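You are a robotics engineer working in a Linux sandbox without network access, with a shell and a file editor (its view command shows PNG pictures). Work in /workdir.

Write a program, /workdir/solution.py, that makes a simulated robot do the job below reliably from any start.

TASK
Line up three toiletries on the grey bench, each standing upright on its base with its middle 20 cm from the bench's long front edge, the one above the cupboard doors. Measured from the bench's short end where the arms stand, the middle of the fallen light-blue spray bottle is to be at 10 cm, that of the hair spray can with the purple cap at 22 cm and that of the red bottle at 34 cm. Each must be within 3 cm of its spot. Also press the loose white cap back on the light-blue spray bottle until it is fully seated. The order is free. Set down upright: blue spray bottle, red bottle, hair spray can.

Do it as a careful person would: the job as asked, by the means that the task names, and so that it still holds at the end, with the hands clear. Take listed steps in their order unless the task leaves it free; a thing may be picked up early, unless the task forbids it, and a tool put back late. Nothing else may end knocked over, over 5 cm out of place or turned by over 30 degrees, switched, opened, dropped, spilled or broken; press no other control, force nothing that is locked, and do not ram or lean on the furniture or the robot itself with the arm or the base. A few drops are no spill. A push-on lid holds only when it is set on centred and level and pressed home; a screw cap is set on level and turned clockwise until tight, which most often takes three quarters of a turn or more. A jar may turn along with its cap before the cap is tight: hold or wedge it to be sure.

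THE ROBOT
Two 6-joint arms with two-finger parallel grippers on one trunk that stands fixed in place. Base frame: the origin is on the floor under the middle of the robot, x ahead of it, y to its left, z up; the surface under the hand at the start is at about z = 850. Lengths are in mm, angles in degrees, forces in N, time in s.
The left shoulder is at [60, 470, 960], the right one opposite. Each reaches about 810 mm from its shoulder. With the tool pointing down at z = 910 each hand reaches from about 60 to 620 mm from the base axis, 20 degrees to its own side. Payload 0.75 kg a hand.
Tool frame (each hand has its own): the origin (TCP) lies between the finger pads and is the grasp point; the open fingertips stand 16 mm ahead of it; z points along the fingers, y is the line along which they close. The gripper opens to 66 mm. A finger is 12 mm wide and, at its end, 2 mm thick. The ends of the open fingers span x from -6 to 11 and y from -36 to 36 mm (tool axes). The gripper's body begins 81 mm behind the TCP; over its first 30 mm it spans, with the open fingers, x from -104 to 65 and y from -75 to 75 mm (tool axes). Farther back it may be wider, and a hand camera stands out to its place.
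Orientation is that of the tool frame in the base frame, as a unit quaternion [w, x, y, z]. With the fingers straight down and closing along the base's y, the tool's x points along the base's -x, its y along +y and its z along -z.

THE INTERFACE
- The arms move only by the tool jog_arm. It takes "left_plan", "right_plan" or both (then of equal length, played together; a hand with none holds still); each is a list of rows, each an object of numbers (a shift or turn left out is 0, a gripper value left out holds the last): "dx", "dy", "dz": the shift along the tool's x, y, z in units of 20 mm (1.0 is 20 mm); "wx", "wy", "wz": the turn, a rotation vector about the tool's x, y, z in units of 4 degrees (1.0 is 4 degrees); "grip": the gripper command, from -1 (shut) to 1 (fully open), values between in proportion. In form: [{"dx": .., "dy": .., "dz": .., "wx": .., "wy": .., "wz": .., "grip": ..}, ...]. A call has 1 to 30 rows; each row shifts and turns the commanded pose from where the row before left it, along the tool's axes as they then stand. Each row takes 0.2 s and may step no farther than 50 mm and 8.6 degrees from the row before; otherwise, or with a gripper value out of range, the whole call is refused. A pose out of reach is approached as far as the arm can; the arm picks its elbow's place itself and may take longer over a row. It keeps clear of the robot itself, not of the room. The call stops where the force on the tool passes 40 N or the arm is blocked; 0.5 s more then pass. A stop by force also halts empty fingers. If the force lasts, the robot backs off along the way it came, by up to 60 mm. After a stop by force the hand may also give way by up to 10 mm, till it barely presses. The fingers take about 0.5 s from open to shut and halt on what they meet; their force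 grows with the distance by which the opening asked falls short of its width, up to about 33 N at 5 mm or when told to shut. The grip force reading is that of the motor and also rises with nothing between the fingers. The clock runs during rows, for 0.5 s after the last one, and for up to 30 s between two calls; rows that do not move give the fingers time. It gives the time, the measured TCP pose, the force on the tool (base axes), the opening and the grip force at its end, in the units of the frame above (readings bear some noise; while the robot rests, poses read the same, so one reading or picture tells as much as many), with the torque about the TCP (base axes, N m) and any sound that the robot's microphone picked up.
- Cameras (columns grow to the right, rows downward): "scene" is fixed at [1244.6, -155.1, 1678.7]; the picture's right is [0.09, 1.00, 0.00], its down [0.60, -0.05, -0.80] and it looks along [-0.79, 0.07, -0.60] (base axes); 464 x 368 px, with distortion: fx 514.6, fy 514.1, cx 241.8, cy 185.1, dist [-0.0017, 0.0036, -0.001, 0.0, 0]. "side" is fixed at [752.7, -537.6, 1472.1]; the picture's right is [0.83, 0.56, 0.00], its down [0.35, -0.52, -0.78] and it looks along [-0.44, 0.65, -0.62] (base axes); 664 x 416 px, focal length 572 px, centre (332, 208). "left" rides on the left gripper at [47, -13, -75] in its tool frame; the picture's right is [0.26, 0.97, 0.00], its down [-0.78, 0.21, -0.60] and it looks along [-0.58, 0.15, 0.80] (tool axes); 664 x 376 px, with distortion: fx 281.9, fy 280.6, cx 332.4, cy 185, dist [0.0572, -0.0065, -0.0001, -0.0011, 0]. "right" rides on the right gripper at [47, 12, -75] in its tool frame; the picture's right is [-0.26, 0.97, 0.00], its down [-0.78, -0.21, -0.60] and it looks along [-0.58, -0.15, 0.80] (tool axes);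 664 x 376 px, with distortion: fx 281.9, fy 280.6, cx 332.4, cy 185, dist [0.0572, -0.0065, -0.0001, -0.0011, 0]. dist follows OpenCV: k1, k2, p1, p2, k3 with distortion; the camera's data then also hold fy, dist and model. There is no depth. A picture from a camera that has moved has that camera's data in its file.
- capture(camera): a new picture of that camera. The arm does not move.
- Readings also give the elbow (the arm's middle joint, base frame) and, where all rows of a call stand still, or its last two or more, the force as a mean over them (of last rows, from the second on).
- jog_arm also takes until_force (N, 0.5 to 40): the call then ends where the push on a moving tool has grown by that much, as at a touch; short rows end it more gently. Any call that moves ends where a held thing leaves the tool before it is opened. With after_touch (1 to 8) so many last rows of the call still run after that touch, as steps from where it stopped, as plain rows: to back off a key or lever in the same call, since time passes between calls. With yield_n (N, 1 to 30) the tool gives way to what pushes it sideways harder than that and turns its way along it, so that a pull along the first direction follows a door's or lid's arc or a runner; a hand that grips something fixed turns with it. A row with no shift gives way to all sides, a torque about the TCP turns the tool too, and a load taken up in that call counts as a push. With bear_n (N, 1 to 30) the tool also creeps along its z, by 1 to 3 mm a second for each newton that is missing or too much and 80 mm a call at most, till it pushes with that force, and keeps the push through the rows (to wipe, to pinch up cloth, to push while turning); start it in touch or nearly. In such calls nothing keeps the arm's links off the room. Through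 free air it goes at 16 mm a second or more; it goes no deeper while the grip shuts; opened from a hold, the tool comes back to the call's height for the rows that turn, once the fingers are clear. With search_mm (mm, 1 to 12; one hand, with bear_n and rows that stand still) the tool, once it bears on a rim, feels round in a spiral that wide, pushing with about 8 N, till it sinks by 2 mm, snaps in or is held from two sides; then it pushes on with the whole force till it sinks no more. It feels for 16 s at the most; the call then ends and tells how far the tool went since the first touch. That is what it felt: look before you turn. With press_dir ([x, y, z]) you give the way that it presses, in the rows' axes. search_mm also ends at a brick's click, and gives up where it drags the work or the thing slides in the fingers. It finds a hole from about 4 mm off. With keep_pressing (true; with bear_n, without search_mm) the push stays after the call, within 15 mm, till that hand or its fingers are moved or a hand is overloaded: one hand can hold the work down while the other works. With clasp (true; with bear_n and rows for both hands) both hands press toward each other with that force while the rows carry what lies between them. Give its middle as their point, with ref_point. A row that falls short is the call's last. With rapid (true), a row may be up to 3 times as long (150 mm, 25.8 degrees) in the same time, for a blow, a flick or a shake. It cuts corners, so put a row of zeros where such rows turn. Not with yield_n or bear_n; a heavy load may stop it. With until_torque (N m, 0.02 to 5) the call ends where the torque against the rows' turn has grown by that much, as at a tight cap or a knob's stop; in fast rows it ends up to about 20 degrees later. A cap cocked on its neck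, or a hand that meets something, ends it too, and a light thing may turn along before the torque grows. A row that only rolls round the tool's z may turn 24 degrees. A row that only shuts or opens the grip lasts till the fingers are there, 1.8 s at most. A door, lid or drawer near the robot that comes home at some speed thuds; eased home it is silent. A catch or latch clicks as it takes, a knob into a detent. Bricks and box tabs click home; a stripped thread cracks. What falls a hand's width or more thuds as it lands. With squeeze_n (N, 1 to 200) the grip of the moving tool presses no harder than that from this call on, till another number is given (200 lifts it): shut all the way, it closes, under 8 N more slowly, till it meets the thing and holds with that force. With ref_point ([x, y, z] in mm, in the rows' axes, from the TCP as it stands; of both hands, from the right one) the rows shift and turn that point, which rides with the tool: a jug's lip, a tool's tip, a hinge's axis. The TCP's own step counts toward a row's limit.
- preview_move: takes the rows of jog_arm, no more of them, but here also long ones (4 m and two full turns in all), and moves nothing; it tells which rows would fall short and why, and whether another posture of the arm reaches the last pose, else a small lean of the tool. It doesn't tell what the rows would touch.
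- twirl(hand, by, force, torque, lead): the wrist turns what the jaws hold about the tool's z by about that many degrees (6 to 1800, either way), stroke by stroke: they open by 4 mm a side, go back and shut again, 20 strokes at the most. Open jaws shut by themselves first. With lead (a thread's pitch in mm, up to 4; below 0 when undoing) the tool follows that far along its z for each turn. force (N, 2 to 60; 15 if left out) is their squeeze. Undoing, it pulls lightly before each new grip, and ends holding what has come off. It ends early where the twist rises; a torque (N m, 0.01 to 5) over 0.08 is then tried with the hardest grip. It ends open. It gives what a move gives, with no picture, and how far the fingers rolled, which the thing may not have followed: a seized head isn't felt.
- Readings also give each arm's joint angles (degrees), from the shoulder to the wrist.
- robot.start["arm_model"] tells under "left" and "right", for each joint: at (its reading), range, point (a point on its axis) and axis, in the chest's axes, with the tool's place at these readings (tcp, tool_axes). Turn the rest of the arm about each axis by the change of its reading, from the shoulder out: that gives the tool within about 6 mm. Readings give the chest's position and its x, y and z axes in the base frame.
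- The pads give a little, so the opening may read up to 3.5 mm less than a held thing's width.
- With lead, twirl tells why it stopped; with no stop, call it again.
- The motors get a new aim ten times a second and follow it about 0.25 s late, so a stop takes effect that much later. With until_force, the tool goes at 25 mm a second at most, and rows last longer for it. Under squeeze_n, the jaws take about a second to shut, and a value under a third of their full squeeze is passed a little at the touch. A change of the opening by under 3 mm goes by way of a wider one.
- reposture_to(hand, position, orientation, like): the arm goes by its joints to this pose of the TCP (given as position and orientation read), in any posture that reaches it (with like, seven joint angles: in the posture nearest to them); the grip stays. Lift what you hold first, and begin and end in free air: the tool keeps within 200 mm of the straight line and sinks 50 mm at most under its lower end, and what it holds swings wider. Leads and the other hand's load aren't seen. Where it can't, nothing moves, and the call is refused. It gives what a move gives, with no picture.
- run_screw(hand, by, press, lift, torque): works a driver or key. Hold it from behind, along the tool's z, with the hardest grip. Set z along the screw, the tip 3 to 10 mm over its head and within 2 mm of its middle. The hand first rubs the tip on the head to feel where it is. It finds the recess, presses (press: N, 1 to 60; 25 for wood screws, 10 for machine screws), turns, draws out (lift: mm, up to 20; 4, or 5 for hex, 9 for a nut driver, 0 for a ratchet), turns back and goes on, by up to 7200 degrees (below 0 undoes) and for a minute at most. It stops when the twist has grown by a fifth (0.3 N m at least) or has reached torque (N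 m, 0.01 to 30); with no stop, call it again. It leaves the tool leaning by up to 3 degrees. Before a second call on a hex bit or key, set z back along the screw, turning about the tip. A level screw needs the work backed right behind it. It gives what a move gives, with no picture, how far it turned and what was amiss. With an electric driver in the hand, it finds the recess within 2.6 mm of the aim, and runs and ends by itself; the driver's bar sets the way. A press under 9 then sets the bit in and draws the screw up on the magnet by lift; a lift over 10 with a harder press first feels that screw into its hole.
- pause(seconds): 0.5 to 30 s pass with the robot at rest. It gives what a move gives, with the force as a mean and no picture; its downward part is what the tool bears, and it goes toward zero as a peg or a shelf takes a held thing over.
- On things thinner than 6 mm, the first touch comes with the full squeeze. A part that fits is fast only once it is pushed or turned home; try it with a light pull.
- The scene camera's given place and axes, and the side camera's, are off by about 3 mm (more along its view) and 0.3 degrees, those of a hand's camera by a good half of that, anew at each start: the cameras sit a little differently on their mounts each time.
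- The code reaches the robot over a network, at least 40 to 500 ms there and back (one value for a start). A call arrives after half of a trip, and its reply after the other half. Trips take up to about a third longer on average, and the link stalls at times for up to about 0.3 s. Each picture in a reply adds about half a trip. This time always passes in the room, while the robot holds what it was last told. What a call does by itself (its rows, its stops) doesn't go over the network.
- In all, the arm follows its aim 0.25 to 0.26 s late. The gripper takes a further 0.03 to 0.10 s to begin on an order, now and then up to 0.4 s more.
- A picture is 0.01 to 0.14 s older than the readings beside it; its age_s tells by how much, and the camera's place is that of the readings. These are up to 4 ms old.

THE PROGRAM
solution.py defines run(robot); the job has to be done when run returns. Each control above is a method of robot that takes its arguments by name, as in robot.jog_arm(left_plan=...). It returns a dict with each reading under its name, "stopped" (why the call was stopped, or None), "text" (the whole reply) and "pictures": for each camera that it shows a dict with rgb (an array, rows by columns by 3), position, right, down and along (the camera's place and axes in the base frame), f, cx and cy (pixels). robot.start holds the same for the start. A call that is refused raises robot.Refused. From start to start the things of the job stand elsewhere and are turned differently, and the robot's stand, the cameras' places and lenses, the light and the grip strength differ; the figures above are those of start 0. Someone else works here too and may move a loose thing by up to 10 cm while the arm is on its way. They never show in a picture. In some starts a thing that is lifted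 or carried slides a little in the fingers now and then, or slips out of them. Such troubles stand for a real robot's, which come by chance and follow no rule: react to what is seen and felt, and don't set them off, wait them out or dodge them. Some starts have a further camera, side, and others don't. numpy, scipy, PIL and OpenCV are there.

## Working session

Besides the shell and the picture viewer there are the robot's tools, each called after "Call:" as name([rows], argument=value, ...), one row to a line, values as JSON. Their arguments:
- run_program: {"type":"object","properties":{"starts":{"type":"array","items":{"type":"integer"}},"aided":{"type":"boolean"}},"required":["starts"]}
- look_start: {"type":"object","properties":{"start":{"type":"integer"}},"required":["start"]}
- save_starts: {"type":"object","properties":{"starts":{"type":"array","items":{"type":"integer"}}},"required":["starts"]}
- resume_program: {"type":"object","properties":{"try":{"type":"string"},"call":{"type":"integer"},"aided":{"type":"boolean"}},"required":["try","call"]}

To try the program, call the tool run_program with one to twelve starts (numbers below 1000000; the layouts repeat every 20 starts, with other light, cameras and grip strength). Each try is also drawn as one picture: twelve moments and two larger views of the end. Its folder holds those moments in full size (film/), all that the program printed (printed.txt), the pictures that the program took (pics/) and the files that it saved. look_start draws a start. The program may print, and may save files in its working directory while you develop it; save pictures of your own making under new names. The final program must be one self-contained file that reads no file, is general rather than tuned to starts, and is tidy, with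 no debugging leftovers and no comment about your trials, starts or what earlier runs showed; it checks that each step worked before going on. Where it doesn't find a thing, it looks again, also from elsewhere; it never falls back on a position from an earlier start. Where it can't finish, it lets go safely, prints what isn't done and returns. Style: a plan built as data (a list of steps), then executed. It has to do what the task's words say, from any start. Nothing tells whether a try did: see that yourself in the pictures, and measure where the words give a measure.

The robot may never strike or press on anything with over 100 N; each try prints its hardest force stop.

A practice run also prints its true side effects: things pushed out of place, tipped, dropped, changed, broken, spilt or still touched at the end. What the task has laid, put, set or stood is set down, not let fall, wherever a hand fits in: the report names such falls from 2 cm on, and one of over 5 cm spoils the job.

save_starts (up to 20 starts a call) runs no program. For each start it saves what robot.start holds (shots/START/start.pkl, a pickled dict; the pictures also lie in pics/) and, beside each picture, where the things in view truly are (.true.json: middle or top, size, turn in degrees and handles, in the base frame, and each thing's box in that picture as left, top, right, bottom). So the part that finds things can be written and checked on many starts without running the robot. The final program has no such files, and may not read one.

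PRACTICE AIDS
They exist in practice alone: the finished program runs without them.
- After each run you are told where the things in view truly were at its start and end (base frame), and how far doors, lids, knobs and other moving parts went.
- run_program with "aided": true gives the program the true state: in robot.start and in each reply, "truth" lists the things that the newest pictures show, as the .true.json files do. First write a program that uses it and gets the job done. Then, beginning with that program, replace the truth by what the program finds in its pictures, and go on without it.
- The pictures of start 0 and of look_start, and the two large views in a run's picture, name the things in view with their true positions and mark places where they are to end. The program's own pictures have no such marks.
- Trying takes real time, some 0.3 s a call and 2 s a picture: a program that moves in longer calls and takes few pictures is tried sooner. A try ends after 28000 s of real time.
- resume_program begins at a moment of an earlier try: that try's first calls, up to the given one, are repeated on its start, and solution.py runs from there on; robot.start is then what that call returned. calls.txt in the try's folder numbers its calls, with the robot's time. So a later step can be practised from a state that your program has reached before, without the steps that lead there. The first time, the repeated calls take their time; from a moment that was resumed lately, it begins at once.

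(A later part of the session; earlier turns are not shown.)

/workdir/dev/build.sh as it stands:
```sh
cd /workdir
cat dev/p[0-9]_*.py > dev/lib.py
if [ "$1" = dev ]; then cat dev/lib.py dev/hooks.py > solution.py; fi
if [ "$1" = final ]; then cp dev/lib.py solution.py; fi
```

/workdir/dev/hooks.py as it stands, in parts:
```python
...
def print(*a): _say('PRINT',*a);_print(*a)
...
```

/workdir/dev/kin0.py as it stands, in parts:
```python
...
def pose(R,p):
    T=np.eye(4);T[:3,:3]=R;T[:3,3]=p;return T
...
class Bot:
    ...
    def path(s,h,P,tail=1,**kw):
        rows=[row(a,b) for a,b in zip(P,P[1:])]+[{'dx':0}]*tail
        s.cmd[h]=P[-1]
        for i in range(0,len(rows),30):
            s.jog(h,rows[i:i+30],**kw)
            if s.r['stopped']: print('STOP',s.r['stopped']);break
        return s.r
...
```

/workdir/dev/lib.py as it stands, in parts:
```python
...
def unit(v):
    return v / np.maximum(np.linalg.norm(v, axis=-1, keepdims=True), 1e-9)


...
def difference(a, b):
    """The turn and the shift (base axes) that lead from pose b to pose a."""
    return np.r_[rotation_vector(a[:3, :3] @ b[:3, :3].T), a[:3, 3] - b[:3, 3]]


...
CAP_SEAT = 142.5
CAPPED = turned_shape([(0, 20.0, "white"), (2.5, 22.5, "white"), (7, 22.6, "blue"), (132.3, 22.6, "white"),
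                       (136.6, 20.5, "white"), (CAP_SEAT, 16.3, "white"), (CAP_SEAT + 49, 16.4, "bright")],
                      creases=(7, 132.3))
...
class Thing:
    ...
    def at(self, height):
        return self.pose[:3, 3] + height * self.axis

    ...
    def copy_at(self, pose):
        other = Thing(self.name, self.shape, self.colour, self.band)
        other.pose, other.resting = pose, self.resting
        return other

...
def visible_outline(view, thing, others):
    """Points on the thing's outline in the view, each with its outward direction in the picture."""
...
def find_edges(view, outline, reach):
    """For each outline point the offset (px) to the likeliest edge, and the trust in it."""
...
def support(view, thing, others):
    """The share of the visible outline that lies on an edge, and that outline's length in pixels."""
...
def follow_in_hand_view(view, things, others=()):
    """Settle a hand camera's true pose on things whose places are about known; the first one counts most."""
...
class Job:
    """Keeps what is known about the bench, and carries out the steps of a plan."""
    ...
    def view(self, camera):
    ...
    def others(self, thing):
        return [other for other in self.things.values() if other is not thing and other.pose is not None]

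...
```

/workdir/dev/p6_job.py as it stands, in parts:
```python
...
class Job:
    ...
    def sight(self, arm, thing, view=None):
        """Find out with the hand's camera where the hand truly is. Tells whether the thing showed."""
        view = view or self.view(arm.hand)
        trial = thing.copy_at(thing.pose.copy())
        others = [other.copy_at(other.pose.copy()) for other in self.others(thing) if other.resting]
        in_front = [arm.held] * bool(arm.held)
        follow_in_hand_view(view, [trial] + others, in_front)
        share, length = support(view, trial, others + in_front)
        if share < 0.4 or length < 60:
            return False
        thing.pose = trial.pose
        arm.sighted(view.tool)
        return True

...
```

Call:
run_program(starts=[5,6,13,2,3,4], aided=true)

```text
start 5: the program ran to its end; ended at 238 s after 174 calls; force stops 0; side effects: none; picture: runs/006_start5/film.png
truly, at the start (base frame, mm): face mist bottle middle [471.0, -70.0, 872.0], turned 90.0 degrees; bench front top [1100.0, 2.0, 850.0], turned 90.0 degrees; hair oil bottle middle [520.0, 66.0, 932.0], turned -93.0 degrees; hair spray can middle [381.0, 90.0, 927.0], turned -106.0 degrees; lid middle [381.0, 90.0, 994.0], turned -106.0 degrees; hair oil flip lid middle [520.0, 66.0, 1020.0], turned to -0.0 degrees (shut 0.0, open 150.0); spray cap middle [430.0, -150.0, 874.0], turned 90.0 degrees; bottle cap middle [412.0, -192.0, 865.0], turned 166.0 degrees; hair gel bottle middle [399.0, -244.0, 864.0], turned 166.0 degrees; spray bottle trigger middle [419.0, -405.0, 1075.0], turned to -0.0 degrees (shut 0.0, open 20.0); spray bottle middle [382.0, -406.0, 985.0], turned -179.0 degrees; face mist spray button middle [564.0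, -70.0, 872.0], slid to -0.0 (shut 0.0, open 5.0)
truly, at the end (base frame, mm): face mist bottle middle [424.0, -68.0, 931.0], turned 113.0 degrees; bench front top [1100.0, 2.0, 850.0], turned 90.0 degrees; hair oil bottle middle [665.0, -68.0, 932.0], turned -159.0 degrees; hair spray can middle [545.0, -71.0, 927.0], turned -84.0 degrees; spray bottle trigger middle [419.0, -405.0, 1075.0], turned to -0.0 degrees (shut 0.0, open 20.0); spray cap middle [424.0, -68.0, 1017.0], turned -168.0 degrees; spray bottle middle [382.0, -406.0, 985.0], turned -179.0 degrees; hair gel bottle middle [399.0, -244.0, 864.0], turned 166.0 degrees; bottle cap middle [412.0, -192.0, 865.0], turned 166.0 degrees; lid middle [545.0, -71.0, 994.0], turned -84.0 degrees; toothbrush middle [467.0, -543.0, 1218.0], turned 34.0 degrees; toothbrush mug middle [445.0, -555.0, 1170.0], turned -170.0 degrees; toothbrush middle [424.0, -569.0, 1218.0], turned -146.0 degrees; rinsing beaker middle [550.0, -440.0, 900.0], turned 90.0 degrees; hair oil flip lid middle [665.0, -68.0, 1020.0], turned to -0.0 degrees (shut 0.0, open 150.0); sponge middle [400.0, -550.0, 866.0]
truly, parts that move: hair oil flip lid turns from 0 (shut) to 150 (open) degrees: -0 at the start, -0 to -0 on the way, -0 at the end; spray bottle trigger turns from 0 (shut) to 20 (open) degrees: -0 at the start, -0 to -0 on the way, -0 at the end; face mist spray button slides from 0 (shut) to 5 (open) mm: -0 at the start, -0 to -0 on the way, -0 at the end
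Done.

start 6: the program ran to its end; ended at 456 s after 292 calls; force stops 0; side effects: none; picture: runs/006_start6/film.png
truly, at the start (base frame, mm): face mist bottle middle [471.0, -70.0, 872.0], turned 90.0 degrees; bench front top [1100.0, 2.0, 850.0], turned 90.0 degrees; hair oil bottle middle [519.0, 7.0, 932.0], turned 173.0 degrees; hair spray can middle [409.0, 8.0, 927.0], turned 180.0 degrees; lid middle [409.0, 8.0, 994.0], turned 180.0 degrees; spray cap middle [430.0, -150.0, 874.0], turned 90.0 degrees; bottle cap middle [412.0, -192.0, 865.0], turned 166.0 degrees; hair gel bottle middle [399.0, -244.0, 864.0], turned 166.0 degrees; spray bottle trigger middle [421.0, -404.0, 1075.0], turned to -0.0 degrees (shut 0.0, open 20.0); spray bottle middle [385.0, -410.0, 985.0], turned -170.0 degrees; hair oil flip lid middle [519.0, 7.0, 1020.0], turned to -0.0 degrees (shut 0.0, open 150.0); face mist spray button middle [564.0, -70.0, 872.0], slid to -0.0 (shut 0.0, open 5.0); rinsing beaker middle [550.0, -440.0, 900.0], turned 90.0 degrees; hand cream bottle middle [677.0, -282.0, 864.0], turned -122.0 degrees; toothbrush mug middle [445.0, -555.0, 1170.0], turned -170.0 degrees; sponge middle [400.0, -550.0, 866.0]
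truly, at the end (base frame, mm): face mist bottle middle [422.0, -71.0, 931.0], turned -156.0 degrees; bench front top [1100.0, 2.0, 850.0], turned 90.0 degrees; hair oil bottle middle [661.0, -66.0, 932.0], turned 105.0 degrees; hair spray can middle [543.0, -61.0, 927.0], turned 166.0 degrees; spray bottle trigger middle [421.0, -404.0, 1075.0], turned to -0.0 degrees (shut 0.0, open 20.0); spray cap middle [422.0, -71.0, 1017.0], turned 152.0 degrees; spray bottle middle [385.0, -410.0, 985.0], turned -170.0 degrees; hair gel bottle middle [399.0, -244.0, 864.0], turned 166.0 degrees; bottle cap middle [412.0, -192.0, 865.0], turned 166.0 degrees; lid middle [543.0, -61.0, 994.0], turned 166.0 degrees; toothbrush mug middle [445.0, -555.0, 1170.0], turned -170.0 degrees; hair oil flip lid middle [661.0, -66.0, 1020.0], turned to -0.0 degrees (shut 0.0, open 150.0); rinsing beaker middle [550.0, -440.0, 900.0], turned 90.0 degrees; sponge middle [400.0, -550.0, 866.0]
truly, parts that move: spray bottle trigger turns from 0 (shut) to 20 (open) degrees: -0 at the start, -0 to -0 on the way, -0 at the end; hair oil flip lid turns from 0 (shut) to 150 (open) degrees: -0 at the start, -0 to -0 on the way, -0 at the end; face mist spray button slides from 0 (shut) to 5 (open) mm: -0 at the start, -0 to -0 on the way, -0 at the end
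Setback: the blue spray bottle isn't where it was
Setback: the blue spray bottle isn't in the fingers
Setback: the blue spray bottle isn't where it was
Done.

start 13: the program ran to its end; ended at 277 s after 200 calls; force stops 0; side effects: none; picture: runs/006_start13/film.png
truly, at the start (base frame, mm): face mist bottle middle [421.0, -70.0, 872.0], turned 90.0 degrees; bench front top [1050.0, 2.0, 850.0], turned 90.0 degrees; hair oil bottle middle [434.0, -4.0, 932.0], turned 4.0 degrees; hair spray can middle [324.0, 67.0, 927.0], turned -83.0 degrees; lid middle [324.0, 67.0, 994.0], turned -83.0 degrees; spray cap middle [380.0, -150.0, 874.0], turned 90.0 degrees; hair oil flip lid middle [434.0, -4.0, 1020.0], turned to -0.0 degrees (shut 0.0, open 150.0); bottle cap middle [362.0, -192.0, 865.0], turned 166.0 degrees; hair gel bottle middle [349.0, -244.0, 864.0], turned 166.0 degrees; spray bottle trigger middle [371.0, -404.0, 1075.0], turned to -0.0 degrees (shut 0.0, open 20.0); spray bottle middle [335.0, -410.0, 985.0], turned -170.0 degrees; face mist spray button middle [514.0, -70.0, 872.0], slid to -0.0 (shut 0.0, open 5.0); rinsing beaker middle [500.0, -440.0, 900.0], turned 90.0 degrees; hand cream bottle middle [627.0, -282.0, 864.0], turned -122.0 degrees; lid middle [640.0, -430.0, 1051.0], turned -175.0 degrees; toothbrush mug middle [395.0, -555.0, 1170.0], turned -170.0 degrees
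truly, at the end (base frame, mm): face mist bottle middle [371.0, -67.0, 931.0], turned -135.0 degrees; bench front top [1050.0, 2.0, 850.0], turned 90.0 degrees; hair oil bottle middle [608.0, -64.0, 932.0], turned -90.0 degrees; hair spray can middle [490.0, -62.0, 927.0], turned -101.0 degrees; spray bottle trigger middle [371.0, -404.0, 1075.0], turned to -0.0 degrees (shut 0.0, open 20.0); spray cap middle [371.0, -67.0, 1017.0], turned 174.0 degrees; spray bottle middle [335.0, -410.0, 985.0], turned -170.0 degrees; lid middle [490.0, -62.0, 994.0], turned -101.0 degrees; hair gel bottle middle [349.0, -244.0, 864.0], turned 166.0 degrees; bottle cap middle [362.0, -192.0, 865.0], turned 166.0 degrees; toothbrush middle [417.0, -543.0, 1218.0], turned 34.0 degrees; toothbrush mug middle [395.0, -555.0, 1170.0], turned -170.0 degrees; toothbrush middle [374.0, -569.0, 1218.0], turned -146.0 degrees; hair oil flip lid middle [608.0, -64.0, 1020.0], turned to -0.0 degrees (shut 0.0, open 150.0); rinsing beaker middle [500.0, -440.0, 900.0], turned 90.0 degrees; lid middle [640.0, -430.0, 1051.0], turned -175.0 degrees
truly, parts that move: hair oil flip lid turns from 0 (shut) to 150 (open) degrees: -0 at the start, -0 to -0 on the way, -0 at the end; spray bottle trigger turns from 0 (shut) to 20 (open) degrees: -0 at the start, -0 to -0 on the way, -0 at the end; face mist spray button slides from 0 (shut) to 5 (open) mm: -0 at the start, -0 to -0 on the way, -0 at the end
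Setback: the blue spray bottle isn't in the fingers
Done.

start 2: the program ran to its end; ended at 505 s after 294 calls; force stops 0; side effects: none; picture: runs/006_start2/film.png
truly, at the start (base frame, mm): face mist bottle middle [421.0, -120.0, 872.0], turned 90.0 degrees; bench front top [1050.0, -48.0, 850.0], turned 90.0 degrees; hair oil bottle middle [487.0, -8.0, 932.0], turned 40.0 degrees; hair spray can middle [340.0, -29.0, 927.0], turned -101.0 degrees; lid middle [340.0, -29.0, 994.0], turned -101.0 degrees; spray bottle trigger middle [371.0, -454.0, 1075.0], turned to -0.0 degrees (shut 0.0, open 20.0); hair oil flip lid middle [487.0, -8.0, 1020.0], turned to -0.0 degrees (shut 0.0, open 150.0); spray cap middle [380.0, -200.0, 874.0], turned 90.0 degrees; hair gel bottle middle [349.0, -294.0, 864.0], turned 166.0 degrees; bottle cap middle [362.0, -242.0, 865.0], turned 166.0 degrees; spray bottle middle [335.0, -460.0, 985.0], turned -170.0 degrees; face mist spray button middle [514.0, -120.0, 872.0], slid to -0.0 (shut 0.0, open 5.0); rinsing beaker middle [500.0, -490.0, 900.0], turned 90.0 degrees; toothbrush middle [417.0, -593.0, 1218.0], turned 34.0 degrees; toothbrush mug middle [395.0, -605.0, 1170.0], turned -170.0 degrees; lid middle [640.0, -480.0, 1051.0], turned -175.0 degrees
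truly, at the end (base frame, mm): face mist bottle middle [375.0, -119.0, 931.0], turned 126.0 degrees; hair oil bottle middle [617.0, -115.0, 932.0], turned 14.0 degrees; hair spray can middle [493.0, -122.0, 927.0], turned -82.0 degrees; spray cap middle [375.0, -119.0, 1017.0], turned -168.0 degrees; spray bottle trigger middle [371.0, -454.0, 1075.0], turned to -0.0 degrees (shut 0.0, open 20.0); lid middle [493.0, -122.0, 994.0], turned -82.0 degrees; bottle cap middle [362.0, -242.0, 865.0], turned 166.0 degrees; hair gel bottle middle [349.0, -294.0, 864.0], turned 166.0 degrees; spray bottle middle [335.0, -460.0, 985.0], turned -170.0 degrees; hair oil flip lid middle [617.0, -115.0, 1020.0], turned to -0.0 degrees (shut 0.0, open 150.0); toothbrush middle [417.0, -593.0, 1218.0], turned 34.0 degrees; toothbrush mug middle [395.0, -605.0, 1170.0], turned -170.0 degrees; toothbrush middle [374.0, -619.0, 1218.0], turned -146.0 degrees; rinsing beaker middle [500.0, -490.0, 900.0], turned 90.0 degrees; lid middle [640.0, -480.0, 1051.0], turned -175.0 degrees; hand cream bottle middle [627.0, -332.0, 864.0], turned -122.0 degrees
truly, parts that move: spray bottle trigger turns from 0 (shut) to 20 (open) degrees: -0 at the start, -0 to -0 on the way, -0 at the end; hair oil flip lid turns from 0 (shut) to 150 (open) degrees: -0 at the start, -0 to -0 on the way, -0 at the end; face mist spray button slides from 0 (shut) to 5 (open) mm: -0 at the start, -0 to -0 on the way, -0 at the end; right bench cupboard door turns from 0 (shut) to 108 (open) degrees: 0 at the start, 0 to 0 on the way, 0 at the end
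Setback: the blue spray bottle isn't where it was
Setback: the blue spray bottle isn't where it was
Setback: the blue spray bottle isn't where it was
Done.

start 3: the program ran to its end; ended at 291 s after 184 calls; force stops 0; side effects: none; picture: runs/006_start3/film.png
truly, at the start (base frame, mm): face mist bottle middle [421.0, -120.0, 872.0], turned 90.0 degrees; bench front top [1050.0, -48.0, 850.0], turned 90.0 degrees; hair oil bottle middle [566.0, -30.0, 932.0], turned -174.0 degrees; hair spray can middle [364.0, 44.0, 927.0], turned -121.0 degrees; lid middle [364.0, 44.0, 994.0], turned -121.0 degrees; spray bottle trigger middle [371.0, -453.0, 1075.0], turned to -0.0 degrees (shut 0.0, open 20.0); hair oil flip lid middle [566.0, -29.0, 1020.0], turned to -0.0 degrees (shut 0.0, open 150.0); spray cap middle [380.0, -200.0, 874.0], turned 90.0 degrees; bottle cap middle [362.0, -242.0, 865.0], turned 166.0 degrees; hair gel bottle middle [349.0, -294.0, 864.0], turned 166.0 degrees; spray bottle middle [335.0, -460.0, 985.0], turned -170.0 degrees; face mist spray button middle [514.0, -120.0, 872.0], slid to -0.0 (shut 0.0, open 5.0); toothbrush mug middle [395.0, -605.0, 1170.0], turned -170.0 degrees; rinsing beaker middle [500.0, -490.0, 900.0], turned 90.0 degrees
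truly, at the end (base frame, mm): face mist bottle middle [371.0, -115.0, 931.0], turned 140.0 degrees; hair oil bottle middle [614.0, -121.0, 932.0], turned -180.0 degrees; hair spray can middle [494.0, -108.0, 927.0], turned -70.0 degrees; spray cap middle [371.0, -115.0, 1017.0], turned -159.0 degrees; spray bottle trigger middle [371.0, -453.0, 1075.0], turned to -0.0 degrees (shut 0.0, open 20.0); lid middle [494.0, -108.0, 994.0], turned -70.0 degrees; bottle cap middle [362.0, -242.0, 865.0], turned 166.0 degrees; hair gel bottle middle [349.0, -294.0, 864.0], turned 166.0 degrees; spray bottle middle [335.0, -460.0, 985.0], turned -170.0 degrees; hair oil flip lid middle [614.0, -121.0, 1020.0], turned to -0.0 degrees (shut 0.0, open 150.0); toothbrush mug middle [395.0, -605.0, 1170.0], turned -170.0 degrees; rinsing beaker middle [500.0, -490.0, 900.0], turned 90.0 degrees; lid middle [640.0, -480.0, 1051.0], turned -175.0 degrees
truly, parts that move: spray bottle trigger turns from 0 (shut) to 20 (open) degrees: -0 at the start, -0 to -0 on the way, -0 at the end; hair oil flip lid turns from 0 (shut) to 150 (open) degrees: -0 at the start, -0 to -0 on the way, -0 at the end; face mist spray button slides from 0 (shut) to 5 (open) mm: -0 at the start, -0 to -0 on the way, -0 at the end; right bench cupboard door turns from 0 (shut) to 108 (open) degrees: 0 at the start, 0 to 0 on the way, 0 at the end
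Setback: the blue spray bottle has been moved
Done.

start 4: the program ran to its end; ended at 413 s after 253 calls; force stops 0; side effects: none; picture: runs/006_start4/film.png
truly, at the start (base frame, mm): face mist bottle middle [421.0, -70.0, 872.0], turned 90.0 degrees; bench front top [1050.0, 2.0, 850.0], turned 90.0 degrees; hair oil bottle middle [559.0, 84.0, 932.0], turned 85.0 degrees; hair spray can middle [338.0, 4.0, 927.0], turned 154.0 degrees; lid middle [338.0, 4.0, 994.0], turned 154.0 degrees; spray bottle trigger middle [371.0, -404.0, 1075.0], turned to -0.0 degrees (shut 0.0, open 20.0); spray cap middle [380.0, -150.0, 874.0], turned 90.0 degrees; hair gel bottle middle [349.0, -244.0, 864.0], turned 166.0 degrees; bottle cap middle [362.0, -192.0, 865.0], turned 166.0 degrees; spray bottle middle [335.0, -410.0, 985.0], turned -170.0 degrees; hair oil flip lid middle [559.0, 84.0, 1020.0], turned to -0.0 degrees (shut 0.0, open 150.0); face mist spray button middle [514.0, -70.0, 872.0], slid to -0.0 (shut 0.0, open 5.0); rinsing beaker middle [500.0, -440.0, 900.0], turned 90.0 degrees; hand cream bottle middle [627.0, -282.0, 864.0], turned -122.0 degrees; toothbrush mug middle [395.0, -555.0, 1170.0], turned -170.0 degrees; lid middle [640.0, -430.0, 1051.0], turned -175.0 degrees
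truly, at the end (base frame, mm): face mist bottle middle [374.0, -71.0, 931.0], turned 127.0 degrees; bench front top [1050.0, 2.0, 850.0], turned 90.0 degrees; hair oil bottle middle [616.0, -76.0, 932.0], turned 125.0 degrees; hair spray can middle [493.0, -72.0, 927.0], turned 142.0 degrees; spray bottle trigger middle [371.0, -404.0, 1075.0], turned to -0.0 degrees (shut 0.0, open 20.0); spray cap middle [374.0, -71.0, 1017.0], turned 166.0 degrees; spray bottle middle [335.0, -410.0, 985.0], turned -170.0 degrees; lid middle [493.0, -72.0, 994.0], turned 142.0 degrees; hair gel bottle middle [349.0, -244.0, 864.0], turned 166.0 degrees; bottle cap middle [362.0, -192.0, 865.0], turned 166.0 degrees; toothbrush middle [417.0, -543.0, 1218.0], turned 34.0 degrees; toothbrush mug middle [395.0, -555.0, 1170.0], turned -170.0 degrees; toothbrush middle [374.0, -569.0, 1218.0], turned -146.0 degrees; hair oil flip lid middle [617.0, -75.0, 1020.0], turned to -0.0 degrees (shut 0.0, open 150.0); rinsing beaker middle [500.0, -440.0, 900.0], turned 90.0 degrees; lid middle [640.0, -430.0, 1051.0], turned -175.0 degrees
truly, parts that move: spray bottle trigger turns from 0 (shut) to 20 (open) degrees: -0 at the start, -0 to -0 on the way, -0 at the end; hair oil flip lid turns from 0 (shut) to 150 (open) degrees: -0 at the start, -0 to -0 on the way, -0 at the end; face mist spray button slides from 0 (shut) to 5 (open) mm: -0 at the start, -0 to -0 on the way, -0 at the end
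Setback: the blue spray bottle isn't where it was
Setback: the blue spray bottle isn't where it was
Done.
```

```bash
cd /workdir
for s in 6 13 2 3 4; do echo "== $s"; grep -n "Setback" -B4 -A3 runs/006_start$s/log.txt | grep -v "slide\|transfer\|^--\|> clear" | sed 's/| red.*| spray/| spray/; s/| cap .*//' | cut -c1-200; done
```

```text
== 6
58-    travel 70 +1 miss [-0.6 0.6 -0.4 -0.7 -2.8 -6.8] 0.2s q [38. 41. 52. 12. 80. 37.]
59-  check_undisturbed 70 
60-  sight 72 RET False | spray [65.2 -1.7 0.5] ax[57. 0. 0.]/[57. 0. 0.] t90 err [0.2 -1. 0.2 2.4 0.2 1.3] 
62:PRINT Setback: the blue spray bottle isn't where it was
65-  glance 75 | spray [-21.6 -1.7 0.5] ax[-57. -0. -0.]/[57. 0. 0.] t90 
105-> set_down ('spray', array([421. , -72.6, 850. ]), None) call 128
106-  call 129 jog {} pos [470. -37. 951.] F [-11.6 -12.4 -2.4] open 0.0 16.2 stopped in row 14 (right hand): the held thing left the tool; the commanded pose is now the measured one
107-    travel 129 +1 miss [-17.7 50. -7.2 49.4 37.8 -18.1] 0.2s q [46. 26. 84. 6. 30. 20.]
108:PRINT Setback: the blue spray bottle isn't in the fingers
111-  glance 131 | spray [0.7 -2.1 0.6] ax[56. 11. -0.]/[56. 11. 0.] t90 
186-  sight_held 232 
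187-  sight 232 RET False | spray [2.6 -3.8 -0.6] err [0. -1.5 -0. 2.1 -1.6 1.1] inhand [9.3 0.9 30.3] ax [-17.5 1.5 -54.5]
188-  sight_cap_on_bottle 231 | spray [2.6 -3.8 -0.6] 
189:PRINT Setback: the blue spray bottle isn't where it was
191-> put_back call 232
192-    travel 233 +1 miss [-0.5 0.7 0. 0.2 -2. -4.8] 0.2s q [35. 31. 77. -12. 60. 48.]
== 13
70-> set_down ('spray', array([369.5, -66. , 850. ]), None) call 88
71-  call 89 jog {} pos [390.9 -64.6 927.6] F [-5.6 -8.8 -3.6] open 0.0 25.1 stopped in row 17 (right hand): the held thing left the tool; the commanded pose is now the measured one
72-    travel 89 +1 miss [-25.1 63.8 -10.4 18.7 6.8 -40.9] 0.4s q [49. 20. 92. 7. 42. 28.]
73:PRINT Setback: the blue spray bottle isn't in the fingers
76-  glance 91 | spray [-2. -1.7 0.6] ax[57. 9. 0.]/[57. 9. 0.] t90 
== 2
102-  sight_held 125 
103-  sight 125 RET False | spray [-1.1 0.7 -0.4] err [-0.8 2.7 1. -1.7 -4.5 -2.7] inhand [9.6 0.6 27.9] ax [-18. 0.5 -54.4]
104-  sight_cap_on_bottle 124 | spray [-1.1 0.7 -0.4] 
105:PRINT Setback: the blue spray bottle isn't where it was
107-> put_back call 125
108-    travel 126 +1 miss [-0.7 0.9 -0.2 -0.9 -2.5 -5.8] 0.4s q [37. 22. 93. -21. 59. 75.]
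141-  sight_held 164 
142-  sight 164 RET False | spray [-1.6 0.5 -0.3] err [-0.5 2.6 1. -2.4 -4.7 -2. ] inhand [11.5 0.3 31. ] ax [-17.8 1.9 -54.4]
143-  sight_cap_on_bottle 163 | spray [-1.6 0.5 -0.3] 
144:PRINT Setback: the blue spray bottle isn't where it was
146-> put_back call 164
147-    travel 165 +1 miss [-0.3 0.4 -0.3 1.2 -0.5 -4.8] 0.4s q [35. 19. 96. -18. 52. 60.]
180-  sight_held 209 
181-  sight 209 RET False | spray [-1.4 0. -0.1] err [-0.6 2.6 1. -2.2 -4.9 -2.2] inhand [9.5 0.7 29.7] ax [-17.4 0.6 -54.6]
182-  sight_cap_on_bottle 208 | spray [-1.4 0. -0.1] 
183:PRINT Setback: the blue spray bottle isn't where it was
185-> put_back call 209
186-    travel 210 +1 miss [-0.3 0.7 0.1 -0.8 -1.2 -4.9] 0.3s q [35. 21. 93. -17. 54. 59.]
== 3
31-> pick ('spray', array([373.5, -124.6, 850. ]), None) call 38
32-    travel 39 +1 miss [-0.8 0.4 0.1 0.6 -2. -4.1] 0.0s q [42. 36. 59. -3. 85. 38.]
33-  check_undisturbed 39 
35:PRINT Setback: the blue spray bottle has been moved
38-  glance 43 | spray [1.7 -1.9 0.9] ax[-37. -44. -0.]/[-37. -43. 0.] t90 
== 4
126-  sight_held 156 
127-  sight 156 RET False | spray [-0.6 0.9 -0.1] err [2.3 3.2 -3.6 -5.8 -5.4 1.4] inhand [12.4 -0.7 32.4] ax [-18.7 2.6 -54.1]
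128-  sight_cap_on_bottle 155 | spray [-0.6 0.9 -0.1] 
129:PRINT Setback: the blue spray bottle isn't where it was
131-> put_back call 156
132-    travel 157 +1 miss [-0.5 0.3 -0.2 1.4 -1.2 -4.4] 0.3s q [38. 21. 94. -18. 51. 50.]
165-  sight_held 198 
166-  sight 198 RET False | spray [-0.5 0.9 -0.2] err [2.4 2.8 -3.6 -6. -4.7 0.7] inhand [9.1 0.7 28.7] ax [-17.4 0.1 -54.6]
167-  sight_cap_on_bottle 197 | spray [-0.5 0.9 -0.2] 
168:PRINT Setback: the blue spray bottle isn't where it was
170-> put_back call 198
171-    travel 199 +1 miss [-0.3 0.5 -0.3 -0.3 -1. -5.7] 0.2s q [40. 25. 87. -21. 61. 68.]
```

```bash
cd /workdir && export OMP_NUM_THREADS=1 && cat > dev/replay.py <<'E'
import sys,pickle,copy,numpy as np,cv2
sys.path.insert(0,'/workdir/dev')
import lib
from lib import *
np.set_printoptions(precision=1,suppress=True,linewidth=200)
TN={'spray':('face mist bottle','face mist spray button',81.0),'can':('hair spray can','lid',77.0),'red':('hair oil bottle','hair oil flip lid',81.5),'cap':('spray cap',None,24.5)}
_C={}
def load(d):
    if d not in _C: _C.clear();_C[d]=pickle.load(open(f'/workdir/runs/{d}/rec.pkl','rb'))
    return _C[d]
class Fake:
    Refused=RuntimeError
    def __init__(s,R,n): s.R=R;s.n=n;s.start=R['start'];s.drop=()
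    def capture(s,camera):
        L=s.R['log'];lo=s.n;hi=s.n
        while lo>0 and L[lo-1][0]=='capture': lo-=1
        while hi<len(L) and L[hi][0]=='capture': hi+=1
        for i in list(range(s.n,hi))+list(range(s.n-1,lo-1,-1)):
            if L[i][1]['camera']==camera:
                p=dict(L[i][2]['pictures'][camera]);p['rgb']=cv2.imdecode(p['rgb'],-1);return {'pictures':{camera:p}}
        raise KeyError(camera)
def truth_at(R,n):
    out={}
    for name,kw,r in [(None,None,R['start'])]+R['log'][:n]:
        T=r.get('truth') or []
        if isinstance(T,dict): T=T.get('things',[])
        if name not in(None,'capture'): continue
        for k,(a,b,h) in TN.items():
            A=[t for t in T if t['name']==a]
            if not A: continue
            c=np.array(A[0]['centre'],float);B=[np.array(t['centre'],float) for t in T if t['name']==b and np.linalg.norm(np.array(t['centre'])-c)<110]
            out[k]=dict(c=c,axis=unit(B[0]-c) if B else None,yaw=A[0]['yaw'],tilt=A[0]['tilt'],h=h)
    return out
def restore(d,snap):
    R=load(d);s=copy.deepcopy(snap);job=Job(Fake(R,s['n']))
    for k in list(job.things):
        if k not in s['things']: del job.things[k];continue
        t=job.things[k];t.pose,t.resting,c=s['things'][k]
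        if c: t.shape=CAPPED
    for h,a in job.arms.items():
        vars(a).update(s['arms'][h]);a.held=job.things.get(s['held'][h])
    job.camera_poses=s['cams']
    return job,[job.arms.get(x) or job.things.get(x) for x in s['args']]
def snap(d,name,n):
    return restore(d,next(s for s in load(d)['snaps'] if s['name']==name and s['n']==n))
def overlay(view,things,scale=1.0,hidden=()):
    im=cv2.resize((view.rgb[...,::-1]*255).astype(np.uint8),None,fx=scale,fy=scale,interpolation=cv2.INTER_CUBIC)
    for t in things:
        if t.pose is None: continue
        o=visible_outline(view,t,[x for x in (*things,*hidden) if x is not t and x.pose is not None])
        if len(o.points)<6: continue
        off,tr=find_edges(view,o,3.0)
        for p,w in zip(o.pixels,tr): cv2.circle(im,tuple(((p+.5)*scale).astype(int)),1,(0,255,0) if w>.2 else (255,0,255),-1)
    return im
def sheet(ims,cols,path='/tmp/m.png'):
    h=max(i.shape[0] for i in ims);w=max(i.shape[1] for i in ims)
    ims=[cv2.copyMakeBorder(i,0,h-i.shape[0],0,w-i.shape[1],0) for i in ims];ims+=[ims[0]*0]*(-len(ims)%cols)
    cv2.imwrite(path,np.vstack([np.hstack(ims[i:i+cols]) for i in range(0,len(ims),cols)]))
E
cat > /tmp/t.py <<'E'
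sys_=__import__('sys');sys_.path.insert(0,'/workdir/dev')
from replay import *
ims=[]
for d,n in (('006_start6',232),('006_start2',125),('006_start4',156),('006_start4',198)):
    job,(arm,thing,*_)=snap(d,'sight',n);v=job.view(arm.hand)
    trial=thing.copy_at(thing.pose.copy());others=[o.copy_at(o.pose.copy()) for o in job.others(thing) if o.resting]
    follow_in_hand_view(v,[trial]+others,[arm.held])
    print(d,n,support(v,trial,others+[arm.held]),difference(v.tool,arm.tool),arm.held.at(0)-thing.at(CAP_SEAT))
    ims.append(overlay(v,[trial,arm.held]+others))
sheet(ims,2)
E
python3 /tmp/t.py
```

```text
006_start6 232 (0.3364644917377411, 275.58276723124334) [-0.   0.  -0.1  0.1 -0.3 -0.2] [-0.3 -0.6 29.1]
006_start2 125 (0.29559467691086905, 262.8449889051184) [ 0.   0.   0.   0.3 -0.1 -0.4] [-0.3  0.7 29.4]
006_start4 156 (0.29197022859436234, 215.96362088206018) [-0.   0.   0.1 -0.2  0.2 -0. ] [ 0.1  0.7 26.5]
006_start4 198 (0.3428245133892995, 285.509925357774) [-0.  -0.   0.   0.1 -0.  -0.3] [ 0.1 -0.3 25.9]
```

View /tmp/m.png

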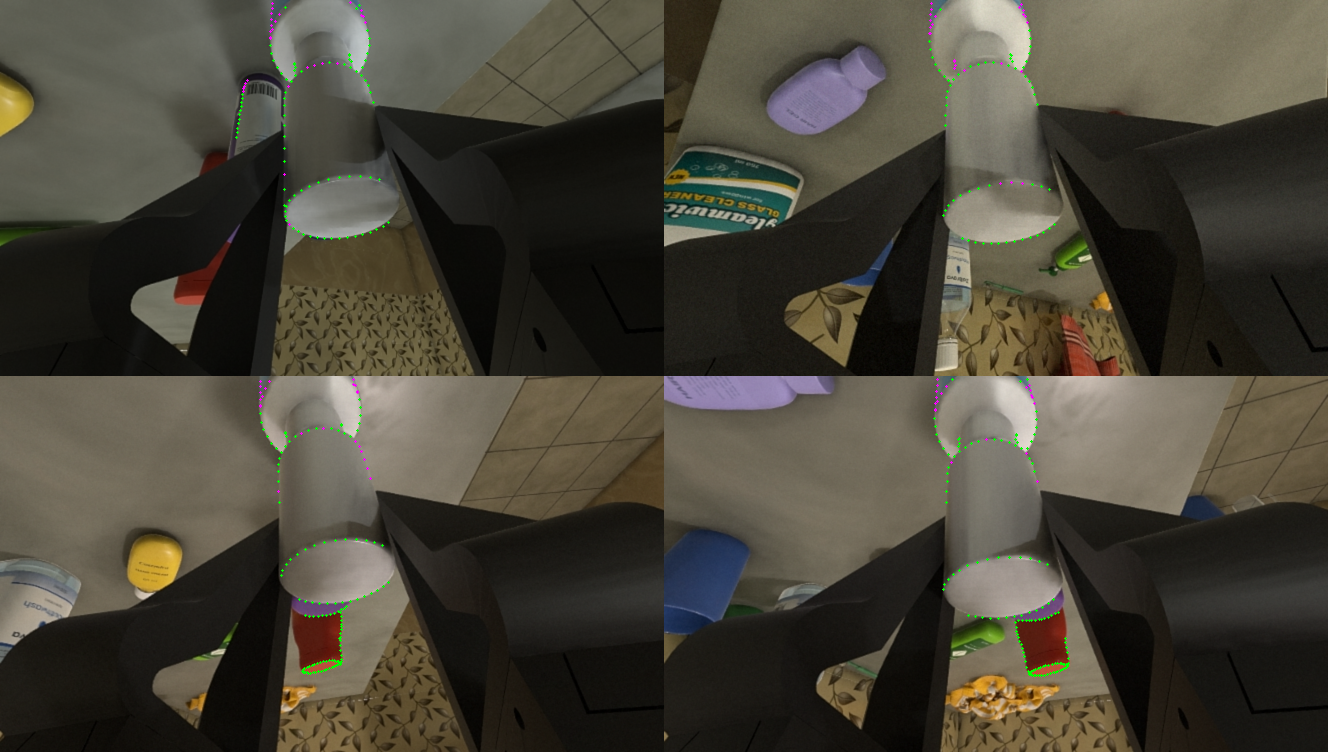

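```bash
cd /workdir && python3 - <<'E'
def sub(path,a,b):
    s=open(path).read(); assert s.count(a)==1,(path,a); open(path,'w').write(s.replace(a,b))
j='dev/p6_job.py'
sub(j,"if share < 0.4 or length < 60:","if share < (0.2 if arm.held else 0.4) or length < 60:")
E
cat > dev/sub.py <<'E'
def sub(path,a,b):
    path='/workdir/dev/'+{'g':'p1_geom','s':'p2_shapes','v':'p3_vision','p':'p4_plan','a':'p5_arm','j':'p6_job','h':'hooks'}[path]+'.py'
    s=open(path).read(); assert s.count(a)==1,(path,s.count(a),a); open(path,'w').write(s.replace(a,b))
E
bash dev/build.sh dev
```

```text
(no output)
```

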